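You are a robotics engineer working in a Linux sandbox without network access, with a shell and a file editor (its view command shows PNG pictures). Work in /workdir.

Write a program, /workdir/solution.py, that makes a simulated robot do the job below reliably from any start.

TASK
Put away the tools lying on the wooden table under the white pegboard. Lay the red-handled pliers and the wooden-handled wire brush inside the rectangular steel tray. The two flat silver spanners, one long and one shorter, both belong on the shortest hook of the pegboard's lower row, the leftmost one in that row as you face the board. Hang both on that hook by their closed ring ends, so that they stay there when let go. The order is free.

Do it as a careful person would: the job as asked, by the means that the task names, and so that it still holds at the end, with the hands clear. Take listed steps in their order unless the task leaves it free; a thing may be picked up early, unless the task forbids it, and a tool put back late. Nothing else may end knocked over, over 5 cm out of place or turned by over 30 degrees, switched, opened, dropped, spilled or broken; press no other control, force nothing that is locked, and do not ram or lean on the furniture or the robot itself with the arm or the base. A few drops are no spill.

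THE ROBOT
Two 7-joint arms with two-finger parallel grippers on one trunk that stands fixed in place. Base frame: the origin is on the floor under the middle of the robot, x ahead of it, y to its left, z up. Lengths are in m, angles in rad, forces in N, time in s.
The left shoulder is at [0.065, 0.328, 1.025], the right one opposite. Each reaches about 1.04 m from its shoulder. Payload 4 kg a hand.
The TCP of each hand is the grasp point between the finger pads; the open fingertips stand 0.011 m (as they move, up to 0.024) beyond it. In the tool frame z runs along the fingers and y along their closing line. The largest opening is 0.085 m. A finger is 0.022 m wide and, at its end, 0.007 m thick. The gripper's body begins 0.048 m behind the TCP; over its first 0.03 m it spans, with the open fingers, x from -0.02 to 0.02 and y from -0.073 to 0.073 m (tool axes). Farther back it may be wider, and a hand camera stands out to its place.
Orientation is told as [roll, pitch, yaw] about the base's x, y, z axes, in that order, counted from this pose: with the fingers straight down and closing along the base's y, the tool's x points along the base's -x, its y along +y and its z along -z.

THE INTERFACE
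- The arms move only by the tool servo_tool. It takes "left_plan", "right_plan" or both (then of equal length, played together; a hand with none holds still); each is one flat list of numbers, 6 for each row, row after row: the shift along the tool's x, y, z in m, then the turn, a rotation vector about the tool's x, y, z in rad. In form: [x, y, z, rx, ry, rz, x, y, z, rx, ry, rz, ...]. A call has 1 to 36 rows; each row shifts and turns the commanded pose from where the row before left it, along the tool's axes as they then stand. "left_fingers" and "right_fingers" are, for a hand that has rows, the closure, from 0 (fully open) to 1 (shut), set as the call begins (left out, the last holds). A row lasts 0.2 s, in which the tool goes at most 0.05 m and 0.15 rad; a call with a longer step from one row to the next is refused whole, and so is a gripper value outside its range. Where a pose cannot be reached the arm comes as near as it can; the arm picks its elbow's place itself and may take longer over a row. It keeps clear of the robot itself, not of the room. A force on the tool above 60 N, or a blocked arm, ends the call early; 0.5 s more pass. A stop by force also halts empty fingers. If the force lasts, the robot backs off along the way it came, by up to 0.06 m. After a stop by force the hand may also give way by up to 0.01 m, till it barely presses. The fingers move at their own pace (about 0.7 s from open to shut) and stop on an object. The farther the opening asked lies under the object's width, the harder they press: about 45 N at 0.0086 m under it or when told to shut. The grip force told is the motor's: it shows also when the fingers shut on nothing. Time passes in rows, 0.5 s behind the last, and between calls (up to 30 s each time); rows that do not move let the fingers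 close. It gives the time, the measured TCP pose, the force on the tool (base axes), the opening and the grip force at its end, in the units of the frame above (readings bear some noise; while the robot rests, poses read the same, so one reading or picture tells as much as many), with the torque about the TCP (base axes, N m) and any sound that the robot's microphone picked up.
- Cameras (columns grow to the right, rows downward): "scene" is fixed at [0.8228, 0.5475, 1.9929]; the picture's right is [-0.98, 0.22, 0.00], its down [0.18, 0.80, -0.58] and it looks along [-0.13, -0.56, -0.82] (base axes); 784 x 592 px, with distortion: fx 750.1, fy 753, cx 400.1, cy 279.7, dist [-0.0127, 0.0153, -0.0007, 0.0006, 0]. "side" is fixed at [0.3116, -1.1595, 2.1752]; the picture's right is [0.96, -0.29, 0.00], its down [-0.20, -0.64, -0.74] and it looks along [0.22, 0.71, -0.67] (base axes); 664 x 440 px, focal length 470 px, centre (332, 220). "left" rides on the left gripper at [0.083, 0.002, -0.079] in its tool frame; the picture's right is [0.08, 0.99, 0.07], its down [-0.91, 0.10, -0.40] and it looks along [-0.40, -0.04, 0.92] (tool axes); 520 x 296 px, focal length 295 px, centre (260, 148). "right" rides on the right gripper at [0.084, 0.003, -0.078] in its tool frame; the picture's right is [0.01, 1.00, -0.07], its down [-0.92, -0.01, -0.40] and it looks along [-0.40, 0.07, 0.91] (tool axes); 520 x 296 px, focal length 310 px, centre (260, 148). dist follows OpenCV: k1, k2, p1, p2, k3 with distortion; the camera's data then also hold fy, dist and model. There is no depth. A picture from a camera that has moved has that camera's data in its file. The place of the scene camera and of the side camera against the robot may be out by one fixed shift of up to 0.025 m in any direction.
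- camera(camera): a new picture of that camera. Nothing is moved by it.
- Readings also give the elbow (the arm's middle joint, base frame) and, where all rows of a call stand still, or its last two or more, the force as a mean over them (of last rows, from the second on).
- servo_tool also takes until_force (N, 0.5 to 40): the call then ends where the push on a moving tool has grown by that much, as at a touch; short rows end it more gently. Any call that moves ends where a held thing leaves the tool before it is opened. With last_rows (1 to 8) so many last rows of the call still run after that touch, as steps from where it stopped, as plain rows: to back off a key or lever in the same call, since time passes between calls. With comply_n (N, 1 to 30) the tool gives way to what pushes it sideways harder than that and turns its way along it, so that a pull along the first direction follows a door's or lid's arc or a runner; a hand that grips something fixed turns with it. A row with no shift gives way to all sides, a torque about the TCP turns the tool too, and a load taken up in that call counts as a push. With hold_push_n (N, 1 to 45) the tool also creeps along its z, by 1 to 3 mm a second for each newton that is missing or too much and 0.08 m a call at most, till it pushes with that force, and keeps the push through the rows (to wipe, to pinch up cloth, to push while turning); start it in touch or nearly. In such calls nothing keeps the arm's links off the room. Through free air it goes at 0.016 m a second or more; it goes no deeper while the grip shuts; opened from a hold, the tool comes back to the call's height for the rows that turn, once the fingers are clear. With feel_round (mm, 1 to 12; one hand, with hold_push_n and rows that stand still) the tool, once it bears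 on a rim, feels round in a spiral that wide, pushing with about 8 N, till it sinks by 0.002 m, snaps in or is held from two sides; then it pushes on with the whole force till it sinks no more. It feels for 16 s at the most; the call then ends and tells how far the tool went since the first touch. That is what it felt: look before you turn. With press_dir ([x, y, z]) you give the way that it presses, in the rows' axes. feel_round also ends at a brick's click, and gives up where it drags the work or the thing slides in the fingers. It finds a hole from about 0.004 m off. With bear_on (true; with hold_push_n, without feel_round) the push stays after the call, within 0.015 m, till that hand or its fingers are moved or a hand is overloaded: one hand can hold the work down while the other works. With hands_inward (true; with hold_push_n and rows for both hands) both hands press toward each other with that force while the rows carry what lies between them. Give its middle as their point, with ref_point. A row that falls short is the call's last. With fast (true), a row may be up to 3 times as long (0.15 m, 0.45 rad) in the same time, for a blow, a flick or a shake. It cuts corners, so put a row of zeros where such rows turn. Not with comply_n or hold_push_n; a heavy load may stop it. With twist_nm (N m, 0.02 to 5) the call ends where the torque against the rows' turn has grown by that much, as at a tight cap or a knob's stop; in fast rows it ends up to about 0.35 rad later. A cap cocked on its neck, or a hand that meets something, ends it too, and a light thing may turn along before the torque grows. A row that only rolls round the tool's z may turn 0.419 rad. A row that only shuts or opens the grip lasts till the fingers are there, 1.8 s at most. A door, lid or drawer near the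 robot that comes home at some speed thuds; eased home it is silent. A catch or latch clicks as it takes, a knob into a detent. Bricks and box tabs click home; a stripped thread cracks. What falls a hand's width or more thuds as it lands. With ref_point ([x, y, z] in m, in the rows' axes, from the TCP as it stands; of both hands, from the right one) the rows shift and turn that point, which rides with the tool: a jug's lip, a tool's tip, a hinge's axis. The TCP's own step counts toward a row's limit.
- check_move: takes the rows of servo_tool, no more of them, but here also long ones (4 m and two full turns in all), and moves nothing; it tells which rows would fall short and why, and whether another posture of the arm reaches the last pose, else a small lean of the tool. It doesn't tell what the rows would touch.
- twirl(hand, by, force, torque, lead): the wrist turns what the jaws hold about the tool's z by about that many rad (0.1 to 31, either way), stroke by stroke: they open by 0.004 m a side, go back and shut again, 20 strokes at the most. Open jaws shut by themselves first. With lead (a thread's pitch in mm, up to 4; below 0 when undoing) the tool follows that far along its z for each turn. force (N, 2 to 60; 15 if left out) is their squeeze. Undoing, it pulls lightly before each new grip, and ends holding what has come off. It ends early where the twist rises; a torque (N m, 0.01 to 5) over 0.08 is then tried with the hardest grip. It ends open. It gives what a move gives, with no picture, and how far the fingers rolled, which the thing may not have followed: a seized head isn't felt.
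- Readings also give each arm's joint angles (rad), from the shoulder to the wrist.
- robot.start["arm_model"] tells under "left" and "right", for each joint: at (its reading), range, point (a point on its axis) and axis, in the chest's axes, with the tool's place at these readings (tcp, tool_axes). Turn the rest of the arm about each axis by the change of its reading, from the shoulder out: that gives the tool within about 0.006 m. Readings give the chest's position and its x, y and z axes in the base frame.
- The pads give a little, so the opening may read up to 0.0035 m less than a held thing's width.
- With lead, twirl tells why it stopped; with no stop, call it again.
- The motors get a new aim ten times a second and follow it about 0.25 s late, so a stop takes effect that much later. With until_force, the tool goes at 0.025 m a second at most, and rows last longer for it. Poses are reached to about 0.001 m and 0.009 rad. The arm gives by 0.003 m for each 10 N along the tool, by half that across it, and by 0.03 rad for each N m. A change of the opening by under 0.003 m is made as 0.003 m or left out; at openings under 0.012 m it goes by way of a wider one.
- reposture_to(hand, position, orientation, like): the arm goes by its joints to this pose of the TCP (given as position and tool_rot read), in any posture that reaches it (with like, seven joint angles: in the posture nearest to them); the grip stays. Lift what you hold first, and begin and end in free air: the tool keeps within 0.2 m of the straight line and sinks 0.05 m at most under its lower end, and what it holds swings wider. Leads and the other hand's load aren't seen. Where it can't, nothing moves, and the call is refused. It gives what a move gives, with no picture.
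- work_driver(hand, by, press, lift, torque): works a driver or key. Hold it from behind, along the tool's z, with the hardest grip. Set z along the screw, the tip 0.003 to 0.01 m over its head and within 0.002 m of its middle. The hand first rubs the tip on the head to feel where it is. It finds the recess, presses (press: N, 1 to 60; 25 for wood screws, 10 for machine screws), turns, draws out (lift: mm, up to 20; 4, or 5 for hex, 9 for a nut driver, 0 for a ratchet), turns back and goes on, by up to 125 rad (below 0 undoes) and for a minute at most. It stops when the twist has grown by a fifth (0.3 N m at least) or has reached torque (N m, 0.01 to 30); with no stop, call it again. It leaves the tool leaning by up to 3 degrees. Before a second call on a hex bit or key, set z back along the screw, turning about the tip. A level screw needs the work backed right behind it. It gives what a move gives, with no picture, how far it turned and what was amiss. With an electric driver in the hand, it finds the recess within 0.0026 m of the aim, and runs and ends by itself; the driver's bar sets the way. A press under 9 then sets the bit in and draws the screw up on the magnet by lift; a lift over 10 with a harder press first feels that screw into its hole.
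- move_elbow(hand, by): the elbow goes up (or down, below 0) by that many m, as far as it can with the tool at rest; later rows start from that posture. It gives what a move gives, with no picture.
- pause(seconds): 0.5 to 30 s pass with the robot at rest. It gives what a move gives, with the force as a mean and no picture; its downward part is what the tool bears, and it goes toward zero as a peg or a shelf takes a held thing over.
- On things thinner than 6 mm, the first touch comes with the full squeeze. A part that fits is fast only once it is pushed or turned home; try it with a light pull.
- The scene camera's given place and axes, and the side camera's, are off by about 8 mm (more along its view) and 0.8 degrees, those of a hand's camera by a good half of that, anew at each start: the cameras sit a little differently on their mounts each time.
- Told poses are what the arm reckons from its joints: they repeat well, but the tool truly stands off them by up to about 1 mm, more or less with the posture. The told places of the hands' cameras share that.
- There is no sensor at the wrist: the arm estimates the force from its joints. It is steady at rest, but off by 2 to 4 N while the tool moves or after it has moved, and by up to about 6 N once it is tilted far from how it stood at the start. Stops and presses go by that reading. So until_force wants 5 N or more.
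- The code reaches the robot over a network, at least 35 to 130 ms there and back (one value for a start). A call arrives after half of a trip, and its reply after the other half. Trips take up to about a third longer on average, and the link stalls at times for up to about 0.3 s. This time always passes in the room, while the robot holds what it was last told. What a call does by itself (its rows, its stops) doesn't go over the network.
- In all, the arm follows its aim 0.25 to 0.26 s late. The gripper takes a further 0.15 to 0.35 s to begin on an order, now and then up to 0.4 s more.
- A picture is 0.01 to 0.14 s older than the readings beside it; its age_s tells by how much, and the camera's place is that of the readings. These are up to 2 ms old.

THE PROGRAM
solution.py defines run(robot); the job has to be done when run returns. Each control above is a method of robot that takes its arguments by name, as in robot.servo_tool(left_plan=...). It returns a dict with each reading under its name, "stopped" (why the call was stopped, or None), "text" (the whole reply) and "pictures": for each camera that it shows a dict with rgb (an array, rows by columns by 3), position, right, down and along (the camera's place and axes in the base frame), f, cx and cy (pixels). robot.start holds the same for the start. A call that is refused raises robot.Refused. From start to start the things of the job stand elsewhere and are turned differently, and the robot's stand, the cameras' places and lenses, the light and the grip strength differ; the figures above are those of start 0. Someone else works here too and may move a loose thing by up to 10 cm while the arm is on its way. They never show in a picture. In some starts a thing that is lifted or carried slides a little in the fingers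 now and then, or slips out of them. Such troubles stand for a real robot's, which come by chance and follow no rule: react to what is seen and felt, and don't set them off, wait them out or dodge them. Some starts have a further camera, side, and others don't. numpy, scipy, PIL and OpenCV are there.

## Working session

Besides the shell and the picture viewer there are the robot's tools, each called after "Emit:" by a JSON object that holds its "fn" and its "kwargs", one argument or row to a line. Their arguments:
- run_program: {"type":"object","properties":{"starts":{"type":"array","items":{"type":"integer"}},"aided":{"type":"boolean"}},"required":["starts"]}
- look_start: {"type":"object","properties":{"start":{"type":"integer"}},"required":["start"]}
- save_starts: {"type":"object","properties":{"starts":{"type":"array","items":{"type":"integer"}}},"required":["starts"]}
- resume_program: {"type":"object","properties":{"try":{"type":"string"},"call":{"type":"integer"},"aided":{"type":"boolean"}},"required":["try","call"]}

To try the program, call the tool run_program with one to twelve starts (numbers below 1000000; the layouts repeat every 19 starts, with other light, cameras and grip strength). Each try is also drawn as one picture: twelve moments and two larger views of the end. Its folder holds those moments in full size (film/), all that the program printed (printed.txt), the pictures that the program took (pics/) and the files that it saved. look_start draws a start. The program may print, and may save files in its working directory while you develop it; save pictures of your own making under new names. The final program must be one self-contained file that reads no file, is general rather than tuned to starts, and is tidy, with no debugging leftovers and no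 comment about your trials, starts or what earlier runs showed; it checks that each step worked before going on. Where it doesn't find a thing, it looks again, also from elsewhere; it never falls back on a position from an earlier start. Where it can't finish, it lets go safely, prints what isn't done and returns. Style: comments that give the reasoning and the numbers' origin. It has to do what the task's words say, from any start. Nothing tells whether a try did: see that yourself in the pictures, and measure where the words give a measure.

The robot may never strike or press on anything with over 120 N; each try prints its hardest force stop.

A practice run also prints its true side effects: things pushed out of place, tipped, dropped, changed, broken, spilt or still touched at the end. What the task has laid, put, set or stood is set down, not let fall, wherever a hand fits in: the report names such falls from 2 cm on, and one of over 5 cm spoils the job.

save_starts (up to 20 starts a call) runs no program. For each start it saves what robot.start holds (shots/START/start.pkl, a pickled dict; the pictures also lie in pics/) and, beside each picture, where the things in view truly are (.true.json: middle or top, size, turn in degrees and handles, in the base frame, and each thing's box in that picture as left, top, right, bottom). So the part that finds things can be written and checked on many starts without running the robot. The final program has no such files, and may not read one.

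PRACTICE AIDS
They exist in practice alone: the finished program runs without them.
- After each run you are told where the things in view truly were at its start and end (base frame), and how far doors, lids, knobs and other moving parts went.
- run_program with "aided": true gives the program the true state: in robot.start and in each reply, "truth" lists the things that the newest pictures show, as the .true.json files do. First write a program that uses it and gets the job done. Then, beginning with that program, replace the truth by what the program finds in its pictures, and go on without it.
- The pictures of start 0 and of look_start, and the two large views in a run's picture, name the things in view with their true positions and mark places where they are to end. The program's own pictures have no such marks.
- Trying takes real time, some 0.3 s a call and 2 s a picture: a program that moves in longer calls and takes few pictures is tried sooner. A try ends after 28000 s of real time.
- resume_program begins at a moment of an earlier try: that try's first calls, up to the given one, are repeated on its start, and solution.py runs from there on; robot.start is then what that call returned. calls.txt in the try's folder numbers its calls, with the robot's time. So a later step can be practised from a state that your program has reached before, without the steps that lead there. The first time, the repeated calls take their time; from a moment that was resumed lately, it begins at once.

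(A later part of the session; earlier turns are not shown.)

```bash
cd /workdir/runs; for s in 1 5 18 20; do echo "== $s"; cat 027_start$s/notes.txt; done
```

```text
== 1
board 166 left cal 396 Ez-9.4/1.3 hook 0.21 0.06 0.07 Ez-0.1 0.35 [0.782 0.508 1.428] cal 520 Ez-5.2/1.2 table 0.764 p0.72 w0.66 t0.64 l0.58 s0.58 
wire brush @173 0.82 layL18(17) 0.85/2 0.75/1 z2.0 w30.1 0.71/1 dz4 
wire brush @251 0.78 layR45(10) 0.87/3 0.74/1 z0.6 w30.1 0.78/3 tray 0.81/2 dz1 
pliers @326 0.95 layR45(9) 0.83/1 0.79/3 z0.0 w24.1 0.79/2 STOP@363 d pose is now the measured one <the pliers slipped from the fingers.> 
pliers @366 wide 0.94 layR33(9) 0.84/2 0.77/1 z0.6 w24.5 0.71/2 STOP@408 d pose is now the measured one <the pliers slipped from the fingers.> 
pliers @413 wide 0.94 layR33(9) 0.84/2 0.77/1 z0.4 w24.5 0.70/4 STOP@447 d pose is now the measured one <the pliers slipped from the fingers.> 
pliers @452 wide 0.95 layR45(8) 0.82/1 0.79/2 z0.3 w24.1 0.78/1 STOP@489 d pose is now the measured one <the pliers slipped from the fingers.> 
pliers @493 wide 0.94 layR45(8) 0.82/2 0.78/3 z0.5 w24.1 0.78/3 STOP@534 d pose is now the measured one <the pliers slipped from the fingers.> 
pliers @538 wide 0.91 layR45(8) 0.83/3 0.79/3 z0.6 w24.1 0.81/3 STOP@583 d pose is now the measured one <the pliers slipped from the fingers.> 
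pliers @587 wide 0.92 layR45(14) 0.89/1 0.85/1 z0.6 w48.6 0.83/1 STOP@624 d pose is now the measured one <the pliers slipped from the fingers.> 
pliers @627 wide 0.90 layR45(14) 0.88/0 0.85/1 z0.5 w48.6 0.83/1 tray 0.79/1 dz0 
long spanner @694 0.73 layR0(9) 0.71/2 0.73/1 z0.3 w23.1 0.81/3 dz1 
long spanner @761 0.77 hangL50(3) 0.75/3 0.79/0 z-0.1 w22.4 0.79/0 ring 0.53 [-5  0  6] ring 0.43 [ 1  0 -1] bear 6 True -8 hung 0.35 0.23 
short spanner @832 0.73 hangL50(1) 0.73/3 0.74/2 z-0.1 w17.5 0.70/8 ring 0.52 [-4  0  7] ring 0.38 [0 0 0] bear 6 True -2 hung 0.31 0.29 hung 0.30 0.32 <All four tools are put away.> 
== 5
board 159 left cal 595 Ez0.7/1.2 hook 0.16 0.07 0.06 Ez-0.2 0.37 [0.752 0.723 1.42 ] cal 1093 Ez6.3/1.5 table 0.763 p0.71 w0.66 l0.49 t0.46 s0.44 
wire brush @163 0.84 layL18(9) 0.93/1 0.08/5 <the wire brush is no longer where it was.> 
wire brush @214 0.65 layL-22(11) 0.81/6 0.68/3 z-5.7 w29.9 0.54/5 dz-3 
wire brush @264 0.71 layR33(2) 0.63/3 0.60/1 z5.4 z5.5 <a finger came down on something next to the wire brush.> 
wire brush @306 0.67 layR33(3) 0.62/5 0.65/1 z5.3 z5.4 <a finger came down on something next to the wire brush.> 
wire brush @362 0.75 layR33(3) 0.62/4 0.67/1 z5.3 z5.3 <a finger came down on something next to the wire brush.> 
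wire brush @416 0.71 layR33(2) 0.64/2 0.59/4 z5.3 z5.6 <a finger came down on something next to the wire brush.> 
wire brush @475 0.67 layR33(2) 0.65/3 0.58/3 z5.3 z5.5 <a finger came down on something next to the wire brush.> 
wire brush @530 0.64 layR33(2) 0.64/3 0.58/1 z5.4 z5.4 <a finger came down on something next to the wire brush.> 
pliers @592 0.92 layL0(11) 0.96/1 0.92/1 z0.1 w49.3 0.86/1 dz0 
pliers @654 0.92 layR45(3) 0.74/4 0.71/2 z3.8 z4.1 w47.9 0.67/1 tray 0.72/2 dz4 
long spanner @727 0.69 layL0(16) 0.59/1 0.69/1 z0.0 w23.0 0.80/1 dz-0 
long spanner @789 0.72 hangL50(1) 0.81/3 0.85/1 z0.3 w22.3 0.85/5 ring 0.56 [0 1 0] ring 0.49 [0 0 0] bear 6 True -7 hung 0.35 0.25 
short spanner @851 0.64 layL0(7) 0.72/0 0.74/1 z0.3 w18.0 0.81/4 dz-0 
short spanner @899 0.61 hangL50(1) 0.71/3 0.78/0 z0.2 w17.6 0.67/1 ring 0.54 [-1  0  1] ring 0.43 [0 0 0] bear 6 True -4 hung 0.32 0.32 hung 0.31 0.35 
wire brush @1002 0.70 layR45(3) 0.60/2 0.53/6 z5.6 z5.4 <a finger came down on something next to the wire brush.> 
wire brush @1044 0.81 layR33(4) 0.65/2 0.62/1 z5.2 z5.0 w29.9 0.78/3 tray 0.55/2 dz2 hung 0.30 0.33 <All four tools are put away.> 
== 18
board 149 left cal 522 Ez-5.9/1.2 hook 0.21 0.08 0.09 Ez0.4 0.32 [1.    0.408 1.416] cal 511 Ez-11.9/1.1 table 0.755 w0.72 p0.72 t0.62 l0.58 s0.57 
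wire brush @168 0.87 layL33(4) 0.85/1 0.85/1 z-1.4 w30.0 0.79/2 tray 0.83/3 dz0 
pliers @272 0.94 layR0(1) 0.88/1 0.84/1 z0.4 w49.2 0.76/1 STOP@306 d pose is now the measured one STOP@306 d pose is now the measured one <the pliers slipped from the fingers.> 
pliers @311 wide 0.94 layR0(1) 0.87/1 0.83/1 z0.3 w49.2 0.75/1 tray 0.60/1 dz2 
long spanner @376 0.68 hangL50(1) 0.72/5 0.71/1 z0.2 w22.8 0.73/4 STOP@437 d pose is now the measured one <the long spanner slipped from the fingers.> 
long spanner @441 wide hung 0.06 0.02 hung 0.06 0.01 hung 0.06 0.02 all <The long spanner isn't to be seen on the table.> 
short spanner @495 0.71 hangL50(1) 0.63/2 0.65/1 z0.2 w17.5 0.62/4 ring 0.50 [ 0 -1  1] ring 0.37 [0 1 0] bear 6 True -6 hung 0.16 0.33 hung 0.16 0.31 hung 0.17 0.30 hung 0.17 0.40 hung 0.17 0.38 hung 0.14 0.35 
long spanner @657 wide hung 0.17 0.34 hung 0.16 0.29 hung 0.13 0.32 all <The long spanner isn't to be seen on the table.> hung 0.17 0.37 hung 0.14 0.24 hung 0.15 0.37 
long spanner @784 wide hung 0.18 0.37 hung 0.18 0.35 hung 0.15 0.38 all <The long spanner isn't to be seen on the table.> hung 0.17 0.34 hung 0.15 0.32 hung 0.16 0.34 <Not put away: long spanner.> 
== 20
board 171 left cal 475 Ez-8.0/1.3 hook 0.22 0.08 0.07 Ez0.5 0.35 [0.782 0.509 1.428] cal 589 Ez-16.3/1.1 table 0.766 p0.73 w0.58 l0.57 t0.56 s0.54 
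wire brush @178 0.53 layL18(17) 0.78/1 0.78/1 z-0.5 w29.5 0.75/4 dz-1 
wire brush @251 0.79 layR45(10) 0.80/3 0.71/3 z0.6 w30.1 0.78/2 REFUSED tray 0.68/1 dz2 
pliers @331 0.90 layR45(9) 0.82/1 0.77/1 z0.6 w23.9 0.75/1 STOP@368 d pose is now the measured one <the pliers slipped from the fingers.> 
pliers @372 wide 0.88 layR45(9) 0.82/1 0.78/1 z0.5 w23.9 0.77/5 STOP@434 d pose is now the measured one <the pliers slipped from the fingers.> 
pliers @438 wide 0.87 layR45(9) 0.83/1 0.78/1 z0.8 w23.9 0.76/5 STOP@496 d pose is now the measured one <the pliers slipped from the fingers.> 
pliers @500 wide 0.89 layR33(10) 0.85/1 0.77/1 z0.8 w24.5 0.73/2 STOP@550 d pose is now the measured one <the pliers slipped from the fingers.> 
pliers @555 wide 0.84 layR45(8) 0.82/3 0.77/1 z0.6 w23.9 0.74/2 STOP@607 d pose is now the measured one <the pliers slipped from the fingers.> 
pliers @611 wide 0.82 layR45(8) 0.83/1 0.77/1 z0.7 w23.9 0.74/3 STOP@666 d pose is now the measured one <the pliers slipped from the fingers.> 
pliers @670 wide 0.84 layR45(15) 0.87/1 0.78/1 z0.6 w48.4 0.73/1 dz-0 
pliers @734 0.85 layR-22(7) 0.96/0 0.89/1 z-0.0 w48.8 0.80/4 tray 0.57/2 dz34 put back <the pliers came down on something.> 
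long spanner @785 0.60 layR0(8) 0.58/1 0.57/1 z0.4 w23.2 0.67/4 dz-0 
long spanner @838 0.64 hangL50(1) 0.73/2 0.78/0 z0.1 w22.3 0.76/1 ring 0.53 [0 0 0] ring 0.45 [ 0  0 -1] bear 6 True -7 hung 0.35 0.12 
short spanner @915 0.63 hangL50(1) 0.70/3 0.73/1 z0.0 w17.6 0.70/0 ring 0.53 [-2  0  1] ring 0.40 [1 0 0] bear 6 True -5 hung 0.26 0.37 hung 0.25 0.25 
pliers @1046 0.85 layR33(8) 0.87/1 0.88/0 z-0.0 w48.4 0.90/1 tray 0.68/3 dz35 put back <the pliers came down on something.> 
pliers @1112 0.86 layR45(8) 0.78/1 0.72/1 z0.5 w23.9 0.72/2 STOP@1155 d pose is now the measured one <the pliers slipped from the fingers.> 
pliers @1159 wide 0.84 layR33(8) 0.87/1 0.89/1 z0.2 w48.4 0.91/0 tray 0.67/3 dz34 put back <the pliers came down on something.> 
pliers @1251 0.86 layR33(9) 0.81/2 0.78/0 z0.5 w23.9 0.75/1 STOP@1290 d pose is now the measured one <the pliers slipped from the fingers.> 
pliers @1294 wide 0.86 layR45(8) 0.78/2 0.75/0 z0.5 w23.9 0.65/3 STOP@1363 d pose is now the measured one <the pliers slipped from the fingers.> 
pliers @1367 0.75 layR45(8) 0.58/2 0.51/1 z-0.0 w23.9 0.39/7 STOP@1416 d pose is now the measured one <the pliers slipped from the fingers.> 
pliers @1419 wide 0.58 layR33(15) 0.57/6 0.39/4 z-0.7 w50.0 0.29/5 tray 0.67/3 dz-1 hung 0.22 0.26 <Giving up: the left camera can't get to where it should look from.> <Not put away: long spanner.> 
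```

```bash
cd /workdir/runs; for s in 7 12 14 6 8 17 21 23; do echo "== $s"; cat 027_start$s/notes.txt; done
```

```text
== 7
board 198 left cal 504 Ez-0.5/1.2 hook 0.16 0.08 0.07 Ez-0.2 0.34 [1.02  0.274 1.43 ] cal 625 Ez4.2/1.1 table 0.769 p0.73 l0.53 t0.53 s0.52 w0.51 
wire brush @155 0.75 layR18(1) 0.73/2 0.51/2 z-0.4 w30.0 0.49/2 tray 0.24/2 dz2 
pliers @258 0.90 layR18(1) 0.89/0 0.78/1 z-0.3 w48.9 0.75/1 tray 0.53/0 dz2 
long spanner @323 0.61 layR0(9) 0.68/1 0.71/2 z0.1 w22.8 0.78/1 dz-0 
long spanner @409 0.66 hangL50(3) 0.74/4 0.66/1 z-0.4 w22.4 0.64/2 ring 0.51 [0 0 0] ring 0.45 [0 0 1] bear 6 True -8 hung 0.39 0.14 
short spanner @488 0.61 hangL50(2) 0.64/3 0.58/1 z-0.2 w17.6 0.58/2 ring 0.49 [-1  0  0] ring 0.38 [1 1 0] bear 6 True -5 hung 0.26 0.34 hung 0.27 0.34 <All four tools are put away.> 
== 12
board 174 left cal 553 Ez7.5/1.2 hook 0.25 0.09 0.09 Ez0.0 0.37 [0.768 0.56  1.432] cal 530 Ez2.7/1.2 table 0.769 p0.71 w0.70 s0.57 t0.57 l0.56 
wire brush @172 0.76 layL18(9) 0.83/1 0.81/1 z-0.3 w30.0 0.77/1 dz-0 
wire brush @254 0.87 layR33(2) 0.84/1 0.67/1 z0.5 w30.0 0.74/2 tray 0.72/3 dz3 
pliers @330 0.87 layR33(2) 0.93/1 0.94/0 z0.3 w48.4 0.91/1 tray 0.68/1 dz5 
long spanner @391 0.65 layR0(7) 0.65/2 0.71/3 z0.2 w22.6 0.76/3 STOP@475 d pose is now the measured one <the long spanner slipped from the fingers.> 
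long spanner @479 wide 0.73 hangL50(1) 0.75/3 0.77/1 z0.2 w22.6 0.74/4 ring 0.53 [-2 -1  1] ring 0.47 [0 0 0] bear 6 True -9 hung 0.37 0.09 
short spanner @562 0.66 hangL50(1) 0.68/3 0.69/0 z0.3 w17.5 0.67/1 ring 0.54 [-1  0  1] ring 0.43 [0 0 0] bear 6 True -6 hung 0.26 0.33 hung 0.27 0.34 <All four tools are put away.> 
== 14
board 178 left cal 554 Ez-1.9/1.2 hook 0.29 0.09 0.08 Ez-1.5 0.34 [1.023 0.216 1.415] cal 599 Ez7.6/1.0 table 0.753 p0.68 w0.66 s0.50 l0.50 t0.47 
wire brush @149 0.85 layR0(1) 0.83/4 0.01/0 <the wire brush is no longer where it was.> 
wire brush @210 0.80 layR18(1) 0.72/2 0.71/1 z-1.6 w30.1 0.63/1 tray 0.58/3 dz1 
pliers @275 0.88 layR0(1) 0.89/1 0.86/3 z-0.4 w48.8 0.87/2 tray 0.45/2 dz2 
long spanner @336 0.70 hangL46(2) 0.75/5 0.63/2 z0.3 w22.7 0.63/3 ring 0.53 [-1  0  1] ring 0.46 [-1  0  0] bear 6 True -9 hung 0.37 0.20 
short spanner @427 0.61 hangL42(1) 0.65/3 0.66/1 z0.2 w17.6 0.65/0 ring 0.51 [-2  0  1] ring 0.42 [0 0 1] bear 6 True -5 hung 0.33 0.35 hung 0.33 0.27 <All four tools are put away.> 
== 6
board 128 left cal 327 Ez5.6/1.2 hook 0.26 0.08 0.06 Ez0.1 0.31 [0.6   1.011 1.422] cal 1008 Ez1.9/2.2 table 0.758 p0.82 l0.63 t0.63 s0.62 w0.55 
wire brush @160 0.75 layL18(1) 0.75/1 0.75/1 z1.2 w29.6 0.69/1 tray 0.63/1 dz6 
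pliers @245 0.85 layL18(2) 0.85/2 0.86/1 z-0.5 w48.8 0.85/1 tray 0.68/3 dz9 
long spanner @310 0.73 hangL50(6) 0.77/7 0.79/4 z0.0 w22.4 0.73/7 ring 0.37 [1 0 0] ring 0.31 [-1  0  1] bear 6 True -5 hung 0.32 0.20 
short spanner @385 0.68 hangL50(2) 0.72/8 0.73/5 z-0.2 w17.3 0.72/3 ring 0.45 [-1  0  3] ring 0.37 [1 0 1] bear 6 True -5 hung 0.24 0.30 hung 0.30 0.32 <All four tools are put away.> 
== 8
board 164 left cal 522 Ez-5.5/1.2 hook 0.14 0.08 0.09 Ez0.4 0.35 [0.626 0.918 1.423] cal 1027 Ez-7.8/1.9 table 0.762 p0.75 w0.68 t0.57 l0.57 s0.53 
wire brush @160 0.79 layL45(3) 0.86/2 0.81/1 z-1.3 w30.1 0.85/1 tray 0.42/0 dz5 
pliers @248 0.90 layL33(4) 0.97/1 1.01/0 z-0.3 w52.4 0.98/1 tray 0.51/3 dz9 
long spanner @312 0.75 hangL50(2) 0.78/3 0.79/1 z0.3 w22.3 0.80/1 ring 0.54 [-2  0  4] ring 0.44 [ 0 -1  0] bear 6 True -10 hung 0.30 0.05 
short spanner @385 0.70 hangL50(1) 0.76/3 0.75/1 z0.1 w17.7 0.77/6 STOP@414 d pose is now the measured one <the short spanner slipped from the fingers.> 
short spanner @417 wide 0.71 hangL50(1) 0.76/3 0.75/2 z0.2 w17.7 0.78/6 STOP@452 d pose is now the measured one <the short spanner slipped from the fingers.> 
short spanner @456 wide 0.70 hangL50(1) 0.76/3 0.76/1 z0.2 w17.7 0.77/4 ring 0.53 [-1  0  1] ring 0.40 [ 0 -1  0] bear 6 True -5 hung 0.32 0.33 hung 0.35 0.37 <All four tools are put away.> 
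== 17
board 190 left cal 513 Ez-1.2/1.2 hook 0.23 0.07 0.07 Ez-0.0 0.33 [0.992 0.466 1.434] cal 617 Ez1.8/1.1 table 0.770 p0.69 w0.61 l0.60 s0.55 t0.51 
wire brush @164 0.82 layL45(3) 0.82/2 0.08/3 <the wire brush is no longer where it was.> 
wire brush @215 0.79 layL45(3) 0.82/3 0.81/3 z1.5 w30.0 0.75/2 tray 0.38/0 dz3 
pliers @282 0.90 layR0(1) 0.85/1 0.78/1 z-0.7 w49.2 0.71/3 tray 0.67/2 dz2 
long spanner @368 0.71 hangL50(1) 0.73/3 0.77/0 z-0.4 w22.8 0.76/1 ring 0.51 [ 1 -1  0] ring 0.45 [0 0 1] bear 6 True -8 hung 0.38 0.17 
short spanner @467 0.66 hangL50(1) 0.70/3 0.73/0 z-0.2 w17.5 0.71/6 REFUSED ring 0.50 [-1  0  0] ring 0.37 [0 0 0] bear 6 True -5 hung 0.30 0.36 hung 0.30 0.35 <All four tools are put away.> 
== 21
board 147 left cal 531 Ez-2.2/1.2 hook 0.23 0.08 0.06 Ez-0.0 0.32 [0.647 0.907 1.412] cal 1234 Ez1.1/1.8 table 0.750 p0.74 w0.62 t0.50 l0.50 s0.49 
wire brush @161 0.80 layL45(7) 0.81/3 0.71/2 z0.5 w29.9 0.74/2 tray 0.40/3 dz2 
pliers @265 0.88 layL33(5) 0.88/1 0.94/0 z0.8 w48.4 0.93/1 tray 0.48/2 dz1 
long spanner @333 0.61 hangL42(6) 0.79/4 0.81/0 z0.6 w22.3 0.80/3 ring 0.50 [0 0 0] ring 0.40 [ 0 -1 -1] bear 6 True -5 hung 0.32 0.20 
short spanner @418 0.61 layL0(7) 0.67/1 0.70/1 z0.6 w18.0 0.69/1 dz0 
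short spanner @464 0.58 hangL50(1) 0.76/4 0.75/1 z0.2 w17.7 0.70/1 ring 0.47 [-1  0  0] ring 0.39 [1 0 0] bear 6 True -5 hung 0.31 0.35 hung 0.26 0.30 <All four tools are put away.> 
== 23
board 169 left cal 514 Ez1.0/1.2 hook 0.21 0.07 0.08 Ez0.0 0.31 [0.765 0.553 1.42 ] cal 693 Ez-2.4/1.1 table 0.758 p0.65 w0.65 l0.52 s0.52 t0.49 
wire brush @164 0.78 layL18(10) 0.87/3 0.84/3 z0.2 w29.9 0.72/2 dz0 
wire brush @236 0.75 layR45(3) 0.79/3 0.12/20 <the wire brush is no longer where it was.> 
wire brush @275 0.78 layR45(3) 0.81/3 0.73/2 z-0.4 w29.9 0.78/3 tray 0.81/2 dz2 
pliers @362 0.87 layR-22(2) 0.88/3 0.83/3 z-0.3 w48.5 0.67/3 tray 0.60/2 dz2 
long spanner @421 0.68 hangL50(2) 0.72/7 0.71/4 z-0.3 w22.4 0.66/1 ring 0.50 [-1  0  1] ring 0.42 [0 0 0] bear 6 True -9 hung 0.32 0.17 
short spanner @510 0.60 hangL50(1) 0.64/3 0.64/1 z-0.2 w17.7 0.60/1 ring 0.48 [-2  0  0] ring 0.40 [0 0 0] bear 6 True -6 hung 0.26 0.25 hung 0.31 0.34 <All four tools are put away.> 
```

View /workdir/runs/027_start18/film.png

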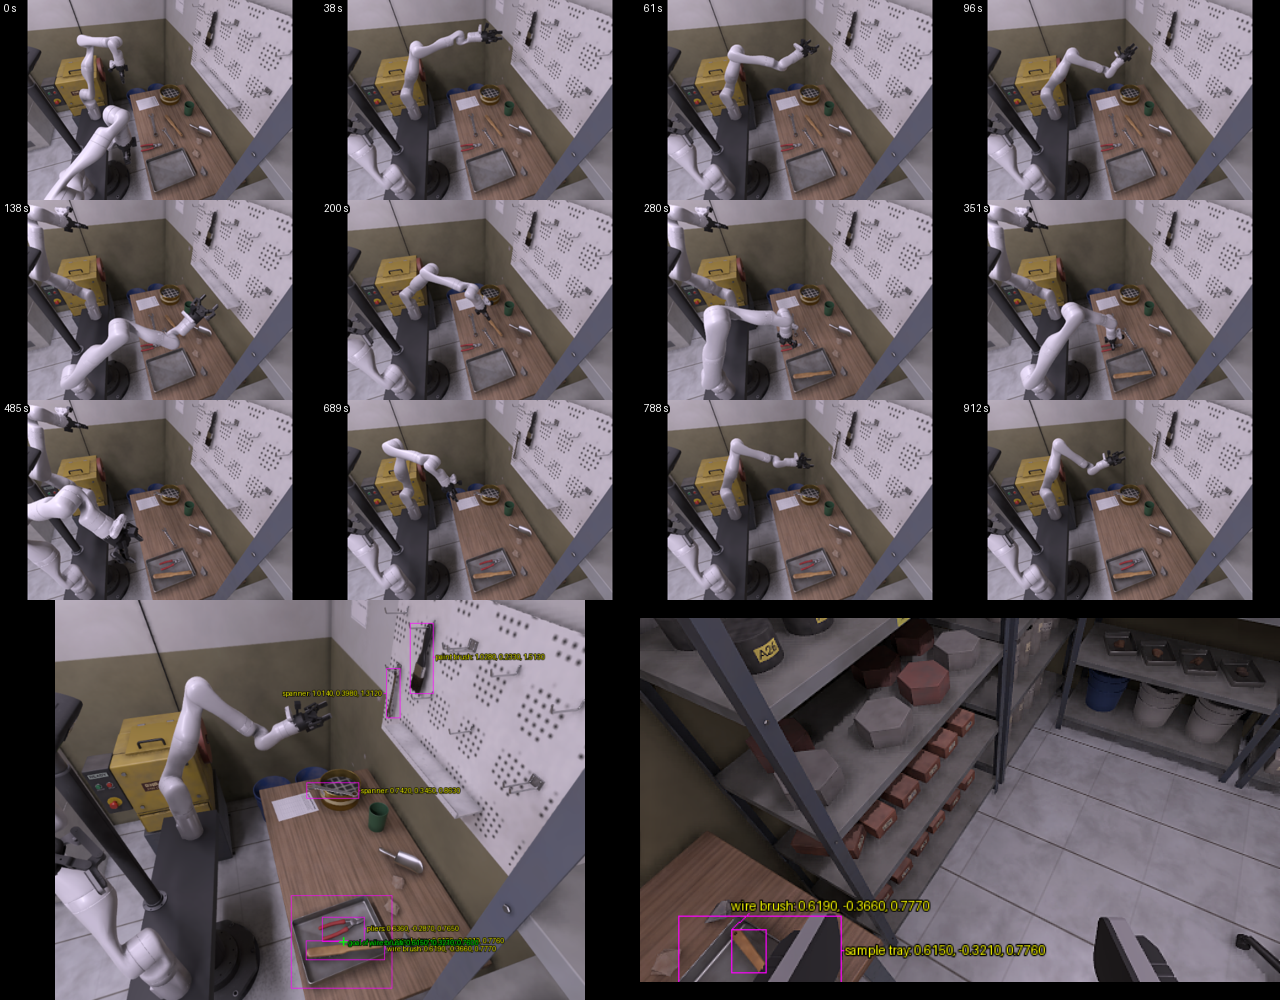

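```bash
cd /workdir/dev; cat jv.py; python jv.py 027_start18 405 442 m
```

```text
from dv import *
def jobs(*pats):
    for pat in pats:
        for f in sorted(glob.glob(f'/workdir/runs/{pat}/job.pkl')): yield f.split('/')[-2],pickle.load(open(f,'rb'))
def job(pat): return next(jobs(pat))[1]
def JV(c,way=True):
    a=FA();a.mount_error=c['E'];a.pose=c['tool'];a.width=c['width'];a.white=c['white'];return View(c,a,*(c['way'] if way else()))
def JR(st):
    st=st.get('state',st);r=Room();r.board=st['board'];r.table=st['table'];r.by={t.name:t for t in [r.tray]+r.tools}
    for n,(p,s,k) in st['things'].items(): t=r.by[n];t.pose,t.scale,t.shape=p,s,t.shapes[k];r.by[KEY[n]]=t
    r.hung=[r.by[n] for n in st['hung']];r.laid=[r.by[n] for n in st['laid']]
    r.covered,r.pale,r.green,r.off_table,r.beside_table=np.unpackbits(st['maps']).reshape(5,*r.covered.shape)>0
    return r
def JA(J,room):
    class R: pass
    r=R();r.start=dict(J['start']);r.start['pictures']={}
    for h in('left','right'):
        c=[c for c in J['views'] if c['cam']==h][-1];r.start['pictures'][h]=c
    arms=[]
    for h in('left','right'):
        a=Arm(r,h,room);c=r.start['pictures'][h];a.mount=np.linalg.inv(c['tool'])@told_pose(c);a.mount_error=c['E'];arms.append(a)
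    return sorted(arms,key=lambda a:np.linalg.norm(a.kin.shoulder-room.board[:3,3]))
def shown(J,i,k=1):
    c=J['views'][i];v=JV(c);nxt=J['views'][i+1]['state'] if i+1<len(J['views']) else J['end']
    r=JR(nxt);im=draw(v,*[place(t.pose,t.outline) for t in r.lying()],k=k) if r.board is not None else np.uint8(v.rgb)
    cv2.putText(im,'%d t%.0f %s'%(i,c['t'],c['tag'][5:45]),(3,13),0,.45,(255,255,0),1);return im
def moves(J,t0,t1):
    for k,m in enumerate(J['moves'],1):
        if 'refused' in m: print(k,m['call'],m['tag'],m['refused'][:150]);continue
        if m['call']!='camera' and t0<=m['t']<=t1:
            h=m['side'];print(k,m['t'],m['call'][:5],h[0],m['tag'][:34],np.round(m[h+'_position'],3).tolist(),'F',m[h+'_contact_force'],'w',m[h+'_width'],np.round(m[h+'_joint angles'],1).tolist(),(m['stopped'] or '')[:70],m.get('heard') or '')
if __name__=='__main__':
    J=job(sys.argv[1]);t0,t1=map(float,sys.argv[2:4]);w=sys.argv[4] if len(sys.argv)>4 else 'mv'
    if 'm' in w: moves(J,t0,t1)
    if 'v' in w:
        ims=[shown(J,i) for i,c in enumerate(J['views']) if t0<=c['t']<=t1][:12]
        if ims: montage(ims,min(3,len(ims)))
181 406.2 servo l move swing travel look_closely fin [0.494, 0.093, 0.961] F [-0.4, 2.8, 2.1] w 0.0852 [0.4, 0.3, -0.3, 1.8, 0.4, 0.7, -0.9]  
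183 409.5 servo l move swing travel reach_down [0.489, 0.106, 0.933] F [0.5, 1.7, 1.2] w 0.0852 [-0.0, 0.5, -0.6, 1.7, 0.2, 0.9, -0.0]  
184 412.3 servo l move swing travel reach_down [0.508, 0.101, 0.938] F [-1.2, 6.0, 0.8] w 0.0852 [-0.4, 0.8, -0.9, 1.6, 0.1, 0.9, 0.7]  
185 414.4 repos l reposture swing travel reach_down [0.509, 0.101, 0.938] F [-0.9, 5.2, -0.5] w 0.0852 [-0.1, 0.6, -0.4, 1.6, -0.3, 1.0, 1.1]  
186 416.9 servo l move swing travel reach_down [0.568, 0.111, 0.919] F [-0.9, 7.2, -0.9] w 0.0852 [-0.5, 0.9, -0.8, 1.6, -0.4, 0.8, 1.8]  
187 417.9 servo l move travel reach_down [0.568, 0.112, 0.875] F [-1.7, 6.3, 1.1] w 0.0852 [-0.5, 1.0, -0.8, 1.6, -0.4, 0.7, 1.9]  
189 422.0 servo l move reach_down [0.571, 0.111, 0.803] F [-0.5, 7.5, 0.8] w 0.0408 [-0.4, 1.1, -0.7, 1.6, -0.4, 0.7, 2.0]  
191 423.8 servo l move feel_down reach_down [0.572, 0.111, 0.785] F [-2.6, 8.0, 0.1] w 0.0408 [-0.4, 1.2, -0.7, 1.6, -0.4, 0.7, 2.0]  
192 426.4 servo l move feel_down reach_down [0.571, 0.112, 0.776] F [-0.9, 7.1, 2.3] w 0.0408 [-0.4, 1.2, -0.7, 1.6, -0.4, 0.7, 2.0] stopped in row 10 (left hand): the force on the tool changed by as muc 
193 427.3 servo l move reach_down [0.571, 0.111, 0.776] F [-1.7, 6.9, 2.6] w 0.0408 [-0.4, 1.2, -0.7, 1.6, -0.4, 0.6, 2.0]  
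194 429.6 servo l move pick_up [0.571, 0.11, 0.777] F [-2.9, 7.1, 3.7] w 0.0228 [-0.4, 1.2, -0.7, 1.6, -0.4, 0.6, 2.0]  
196 431.4 servo l move pick_up [0.572, 0.111, 0.796] F [-2.3, 5.9, -2.7] w 0.0228 [-0.4, 1.1, -0.7, 1.6, -0.4, 0.7, 2.0]  
197 433.1 servo l move withdraw carry hang [0.571, 0.111, 0.927] F [-1.4, 7.2, -3.5] w 0.0228 [-0.5, 0.9, -0.8, 1.6, -0.4, 0.9, 1.8]  
198 436.0 servo l move swing travel carry hang [0.729, 0.293, 1.034] F [-1.6, 3.8, -0.8] w 0.0228 [-0.2, 0.5, -0.2, 1.6, -0.3, 0.4, 1.0]  
199 437.4 servo l move swing travel carry hang [0.713, 0.324, 1.108] F [-1.7, 3.2, 1.7] w 0.0 [-0.1, 0.3, -0.1, 1.7, -0.3, 0.2, 0.8] stopped in row 3 (left hand): the held thing left the tool; the comman thud
200 439.0 servo l move [0.713, 0.324, 1.108] F [-1.2, 3.2, 2.1] w 0.0413 [-0.1, 0.3, -0.1, 1.7, -0.3, 0.2, 0.8]  
201 440.6 servo l move [0.713, 0.324, 1.108] F [-1.2, 3.3, 2.2] w 0.0852 [-0.1, 0.3, -0.1, 1.7, -0.3, 0.2, 0.8]  
```

```bash
cd /workdir/dev; cat parts/10_geom.py parts/20_kin.py parts/30_arm.py
```

```text
import time
import warnings
from functools import cached_property

import cv2
import numpy as np
from scipy import ndimage
from scipy.optimize import least_squares, minimize
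from scipy.spatial import cKDTree
from scipy.spatial.transform import Rotation

# --------------------------------------------------------------------------------------
# Geometry. A pose is a 4 x 4 matrix in the base frame; lengths are in m, angles in rad.
# --------------------------------------------------------------------------------------

X, Y, Z = np.eye(3)
DEG = np.pi / 180
CHANCE = np.random.default_rng(0)
FINGERS_DOWN = np.diag([-1.0, 1.0, -1.0])  # the pose from which tool_rot is counted


def unit(v):
    return v / np.linalg.norm(v, axis=-1, keepdims=True)


def shift(x=0.0, y=0.0, z=0.0):
    """A translation, or a stack of them if given arrays."""
    xyz = np.stack(np.broadcast_arrays(x, y, z), -1)
    pose = np.tile(np.eye(4), xyz.shape[:-1] + (1, 1))
    pose[..., :3, 3] = xyz
    return pose


def turn(axis, angle):
    """A rotation about X, Y or Z, or a stack of them if given an array of angles."""
    i, j = (np.argmax(axis) + 1) % 3, (np.argmax(axis) + 2) % 3
    pose = np.tile(np.eye(4), np.shape(angle) + (1, 1))
    pose[..., i, i] = pose[..., j, j] = np.cos(angle)
    pose[..., j, i] = np.sin(angle)
    pose[..., i, j] = -np.sin(angle)
    return pose


def pose_of(position, axes):
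    pose = shift(*position)
    pose[:3, :3] = axes
    return pose


def nudge(v):
    """The pose of six numbers: a shift and a rotation vector."""
    return pose_of(v[:3], Rotation.from_rotvec(v[3:]).as_matrix())


def step_between(a, b):
    """The six numbers that lead from pose a to pose b, in a's axes."""
    d = np.linalg.inv(a) @ b
    return np.r_[d[:3, 3], Rotation.from_matrix(d[:3, :3]).as_rotvec()]


def straight(path, stride, twist):
    """A path with poses filled in, so that each step shifts and turns by so much at most."""
    poses = [path[0]]
    for a, b in zip(path, path[1:]):
        way = step_between(a, b)
        count = int(np.ceil(max(np.linalg.norm(way.reshape(2, 3), axis=1) / [stride, twist]) - 1e-4))
        poses += [a @ nudge(way * (k + 1) / count) for k in range(count)]
    return poses


def place(pose, points):
    """Points (n x 3) given in a pose's axes, or in those of a stack of poses."""
    return np.asarray(points) @ np.swapaxes(pose[..., :3, :3], -1, -2) + pose[..., None, :3, 3]


def within(pose, points):
    """The inverse of place, for one pose and any array of points."""
    return (points - pose[:3, 3]) @ pose[:3, :3]


def apart(a, b):
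    """How far the ends of a thing 20 cm long are apart in two poses."""
    return np.linalg.norm(place(a - b, [0.1 * X, -0.1 * X]), axis=-1).max()


def heading(pose):
    return np.arctan2(pose[1, 0], pose[0, 0])


def lattice(*axes):
    """Every combination of the given values, one to a row."""
    return np.stack(np.meshgrid(*axes, indexing="ij"), -1).reshape(-1, len(axes))


def gaze(target, distance, azimuth, elevation, roll=0.0):
    """The pose of a camera that looks at a point in a given direction, or a stack of them."""
    return (shift(*target) @ turn(Z, azimuth) @ turn(Y, np.pi / 2 - elevation)
            @ turn(Z, roll - np.pi / 2) @ shift(z=-distance))


# --------------------------------------------------------------------------------------
# Kinematics. The hook and the tray lie at the limit of reach, so postures are chosen here
# rather than left to the arm.
# --------------------------------------------------------------------------------------

SWIVELS = np.arange(-80, 81, 20) * DEG  # of the elbow about the shoulder-wrist line; 0 is up


class Kinematics:
    """The arm as ball shoulder, hinge elbow and ball wrist. That neglects the links' side
    offsets of 6 mm, which is good enough to choose postures: the robot solves the exact
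    pose itself."""

    def __init__(self, model, chest):
        # Turn all joints to zero: the arm then stands upright, with axes z y z y z y z.
        points = np.vstack([model["point"], model["tcp"]]) + chest
        axes = np.vstack([model["axis"], model["tool_axes"]])
        for i, angle in enumerate(model["at"]):
            back = Rotation.from_rotvec(-angle * unit(axes[i]))
            points[i:] = points[i] + back.apply(points[i:] - points[i])
            axes[i:] = back.apply(axes[i:])
        self.signs = np.sign([axes[i] @ (Y if i % 2 else Z) for i in range(7)])
        self.shoulder = np.r_[points[0, :2], points[1, 2]]
        self.upper, self.fore, self.hand = np.diff(points[[1, 3, 5, 7], 2])
        self.flange = pose_of([0, 0, self.hand], np.round(axes[7:].T))
        self.low, self.high = np.array(model["range"]).T

    def forward(self, joints):
        """Tool pose, elbow and wrist for a posture or a stack of postures."""
        a = np.moveaxis(joints * self.signs, -1, 0)
        elbow = shift(*self.shoulder) @ turn(Z, a[0]) @ turn(Y, a[1]) @ shift(z=self.upper)
        wrist = elbow @ turn(Z, a[2]) @ turn(Y, a[3]) @ shift(z=self.fore)
        tool = wrist @ turn(Z, a[4]) @ turn(Y, a[5]) @ turn(Z, a[6]) @ self.flange
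        return tool, elbow[..., :3, 3], wrist[..., :3, 3]

    def to_wrist(self, poses):
        return poses[..., :3, 3] - self.hand * poses[..., :3, 2] - self.shoulder

    def spare_reach(self, poses):
        return self.upper + self.fore - np.linalg.norm(self.to_wrist(poses), axis=-1)

    def inverse(self, poses):
        """Postures (... x choices x 7) for each swivel and both bends of the wrist."""
        wrist = self.to_wrist(poses)[..., None, :]
        span = np.linalg.norm(wrist, axis=-1, keepdims=True)
        out = wrist / span
        up = unit(Z - out * out[..., 2:])
        along = np.clip((self.upper**2 - self.fore**2 + span**2) / (2 * span), 0, self.upper)
        aside = np.cos(SWIVELS)[:, None] * up + np.sin(SWIVELS)[:, None] * np.cross(out, up)
        elbow = along * out + np.sqrt(self.upper**2 - along**2) * aside

        def angles(v):
            flat = np.hypot(v[..., 0], v[..., 1])
            return np.arctan2(v[..., 1], v[..., 0]), np.arctan2(flat, v[..., 2])

        a1, a2 = angles(elbow)
        behind = (elbow * wrist)[..., :2].sum(-1) < 0  # lean back rather than turn round
        a1, a2 = a1 + np.pi * behind, np.where(behind, -a2, a2)
        undo = turn(Y, -a2) @ turn(Z, -a1)
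        a3, a4 = angles((undo[..., :3, :3] @ (wrist - elbow)[..., None])[..., 0])
        rest = turn(Y, -a4) @ turn(Z, -a3) @ undo @ poses[..., None, :, :]
        rest = rest @ np.linalg.inv(self.flange)
        a5, a6 = angles(rest[..., :3, 2])
        a7, _ = angles((turn(Y, -a6) @ turn(Z, -a5) @ rest)[..., :3, 0])
        one = np.stack([a1, a2, a3, a4, a5, a6, a7], -1)
        other = np.stack([a1, a2, a3, a4, a5 + np.pi, -a6, a7 + np.pi], -1)
        return (np.concatenate([one, other], -2) * self.signs + np.pi) % (2 * np.pi) - np.pi

    def margins(self, joints):
        return np.minimum(joints - self.low, self.high - joints)

    def awkwardness(self, joints):
        """Joints should keep off their limits, and rolling ones near zero: that makes for
        short ways from one posture to the next."""
        cramped = (np.clip(1 - self.margins(joints) / 0.5, 0, None) ** 2).sum(-1)
        return 3 * cramped + joints**2 @ [0.1, 0, 0.3, 0, 0.1, 0, 0.03]

    def follow(self, paths):
        """Postures (... x poses x choices x 7) along paths (... x poses x 4 x 4), and the
        cost of each choice: infinite where it can't follow."""
        joints = self.inverse(paths)
        cost = self.awkwardness(joints) + 0.5 * np.tile(SWIVELS, 2) ** 2
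        cost[self.margins(joints).min(-1) < 0.1] = np.inf
        cost[self.spare_reach(paths) < 0.006] = np.inf
        jump = np.abs(np.diff(joints, axis=-3)).max(axis=(-3, -1), initial=0)
        return joints, np.where(jump < 2.5, cost.max(-2) + 0.5 * jump**2, np.inf)

    def drift(self, joints, path):
        """How awkward each of these postures gets along a path. Rows are played with the
        least motion of the joints, which near a straight wrist can roll the elbow under."""
        worst = self.awkwardness(joints)
        for pose in straight(path, 0.005, 0.02):
            tools = self.forward(joints[:, None] + 1e-6 * np.eye(8, 7))[0].reshape(-1, 8, 16)
            slopes, error = (tools[:, :7] - tools[:, 7:]) / 1e-6, pose.ravel() - tools[:, 7]
            damped = slopes @ slopes.swapaxes(1, 2) + 1e-4 * np.eye(7)
            joints = joints + np.linalg.solve(damped, slopes @ error[..., None])[..., 0]
            worst = np.maximum(worst, self.awkwardness(joints))
        return worst

    def effort(self, paths):
        """The cost of the best choice for each of a stack of paths."""
        effort = np.full(len(paths), np.inf)
        near = np.flatnonzero(self.spare_reach(paths).min(-1) > 0)
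        for batch in np.array_split(near, len(near) // 2000 + 1):
            effort[batch] = self.follow(paths[batch])[1].min(-1)
        return effort


# --------------------------------------------------------------------------------------
# Moving an arm.
# --------------------------------------------------------------------------------------

WIDEST = 0.085  # the gripper's largest opening
FINGERTIP = 0.024  # how far the nearly shut fingers stand beyond the TCP
PAD = 0.011  # half a finger's width
# The outermost points of fingers, camera and wrist, in the tool's axes.
HAND = np.array([[0, 0.05, FINGERTIP], [0, -0.05, FINGERTIP], [0.11, 0.045, -0.075],
                 [0.11, -0.045, -0.075], [-0.065, 0, -0.075], [0, 0, -0.35]])
# The start pose of the tool, but with the elbow on top, from where all postures are near.
UNFOLDED = np.array([0, -0.1, 0, 1.5, 0, 1.6, 1.57])
PARKED = np.array([-1, -0.55, 0, 1, 0, 1.65, 0])  # folded up and turned from the other arm
ABOVE_CLUTTER = 0.15  # the tallest things on the table stand 0.12 high
OFF_BOARD = 0.19  # the longest hooks stand out by 0.15


class Trouble(Exception):
    """A step did not work; the text says which."""


class Arm:
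    def __init__(self, robot, side, room):
        self.robot, self.side, self.room = robot, side, room
        self.reply = robot.start
        self.kin = Kinematics(robot.start["arm_model"][side], robot.start["chest position"])
        self.aim = self.pose  # rows count from the commanded pose, not from the measured one
        picture = robot.start["pictures"][side]
        self.mount = np.linalg.inv(self.pose) @ told_pose(picture)
        self.half_view = picture["cy"] / picture["f"]
        self.mount_error = np.eye(4)  # from the told camera to the true one, once calibrated
        self.white = np.zeros(2)  # the hue of white in its pictures, likewise
        self.load = np.empty((0, 3))  # the outermost points of what it holds

    def read(self, name):
        return np.array(self.reply[f"{self.side}_{name}"])

    @property
    def pose(self):
        axes = Rotation.from_euler("xyz", self.read("tool_rot")).as_matrix() @ FINGERS_DOWN
        return pose_of(self.read("position"), axes)

    def is_at(self, pose):
        off = step_between(pose, self.pose)
        return np.linalg.norm(off[:3]) < 0.006 and np.linalg.norm(off[3:]) < 0.04

    def move(self, *poses, speed=0.15, opening=None, rest=0, **options):
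        """Go straight from pose to pose and tell whether the last one was reached."""
        way = straight([self.aim, *poses], 0.2 * speed, min(0.14, 0.02 + 0.7 * speed))  # 0.2 s a row
        rows = [step_between(a, b) for a, b in zip(way, way[1:])] + [np.zeros(6)] * rest
        self.aim = way[-1]
        if opening is not None:
            options[f"{self.side}_fingers"] = float(1 - opening / WIDEST)
        for first in range(0, len(rows), 36):
            options[f"{self.side}_plan"] = np.ravel(rows[first:first + 36]).tolist()
            self.reply = self.robot.servo_tool(**options)
            if self.reply["stopped"]:
                self.aim = self.pose
                return False
        if not self.is_at(self.aim):
            self.aim = self.pose
            return False
        return True

    def reposture(self, pose, joints):
        with warnings.catch_warnings():  # at gimbal lock any of the equal answers will do
            warnings.simplefilter("ignore")
            angles = Rotation.from_matrix(pose[:3, :3] @ FINGERS_DOWN).as_euler("xyz")
        try:
            self.reply = self.robot.reposture_to(hand=self.side, position=pose[:3, 3].tolist(),
                                                 orientation=angles.tolist(), like=joints.tolist())
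        except self.robot.Refused:
            return False
        self.aim = pose if self.is_at(pose) else self.pose
        return self.is_at(pose)

    def in_free_air(self, poses):
        """The poses, raised over the things on the table and drawn back from the board."""
        if self.room.board is None:
            return poses
        points = place(poses, np.vstack([HAND, self.load]))
        up = np.clip(self.room.table + ABOVE_CLUTTER - points[..., 2].min(-1), 0, None)
        back = np.clip(within(self.room.board, points)[..., 0].max(-1) + OFF_BOARD, 0, None)
        return shift(*np.multiply.outer(self.room.board[:2, 0], -back), up) @ poses

    def withdraw(self):
        """Go into free air, and bring up an elbow that has rolled under."""
        self.move(self.in_free_air(self.aim))
        _, elbow, wrist = self.kin.forward(self.read("joint angles"))
        if 2 * elbow[2] < self.kin.shoulder[2] + wrist[2]:
            note("ELBOW", self.read("joint angles"))  # DEV
            self.reply = self.robot.move_elbow(hand=self.side, by=0.5)

    def swing(self, joints, goal=None):
        """Go to a posture along the way that evenly turning joints would take. The elbow
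        drifts while rows run, so it is put back between the legs of the way."""
        start = self.read("joint angles")
        count = int(np.abs(joints - start).max() / 0.1) + 1
        postures = np.linspace(start, joints, count + 1)[1:]
        way = self.in_free_air(self.kin.forward(postures)[0])
        if goal is not None:
            way[-1] = goal
        for leg in np.array_split(np.arange(count), count // 12 + 1):
            self.move(*way[leg], speed=0.24)
            if self.reply["stopped"]:
                return False
            if np.abs(self.read("joint angles") - postures[leg[-1]]).max() > 0.35:
                self.reposture(way[leg[-1]], postures[leg[-1]])
        return self.is_at(way[-1])

    def travel(self, *path):
        """Go through free air to the start of a path, in a posture that can follow it."""
        self.withdraw()
        path = np.array([self.in_free_air(path[0]), *path])
        (joints, *_), cost = self.kin.follow(path)
        cost += self.kin.drift(joints, path) + 0.06 * ((joints - self.read("joint angles")) ** 2).sum(-1)
        if not np.isfinite(cost.min()):
            return False
        return self.swing(joints[cost.argmin()], path[0]) and self.move(path[1])

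    def look(self, *in_the_way):
        time.sleep(0.2)  # a picture is up to 0.14 s old, and must be of the arm at rest
        return View(self.robot.camera(camera=self.side)["pictures"][self.side], self, *in_the_way)

    def look_from(self, cameras, costs):
        """A picture from the best of these camera poses that is in reach."""
        poses = cameras @ np.linalg.inv(self.mount @ self.mount_error)
        costs = costs + self.kin.effort(np.stack([self.in_free_air(poses), poses], 1))
        costs += 50 * self.room.beside_table[self.room.cells(place(poses, HAND))].any(-1)
        for choice in np.argsort(costs)[:3]:
            if np.isfinite(costs[choice]) and self.travel(poses[choice]):
                return self.look()
        raise Trouble(f"the {self.side} camera can't get to where it should look from")
```

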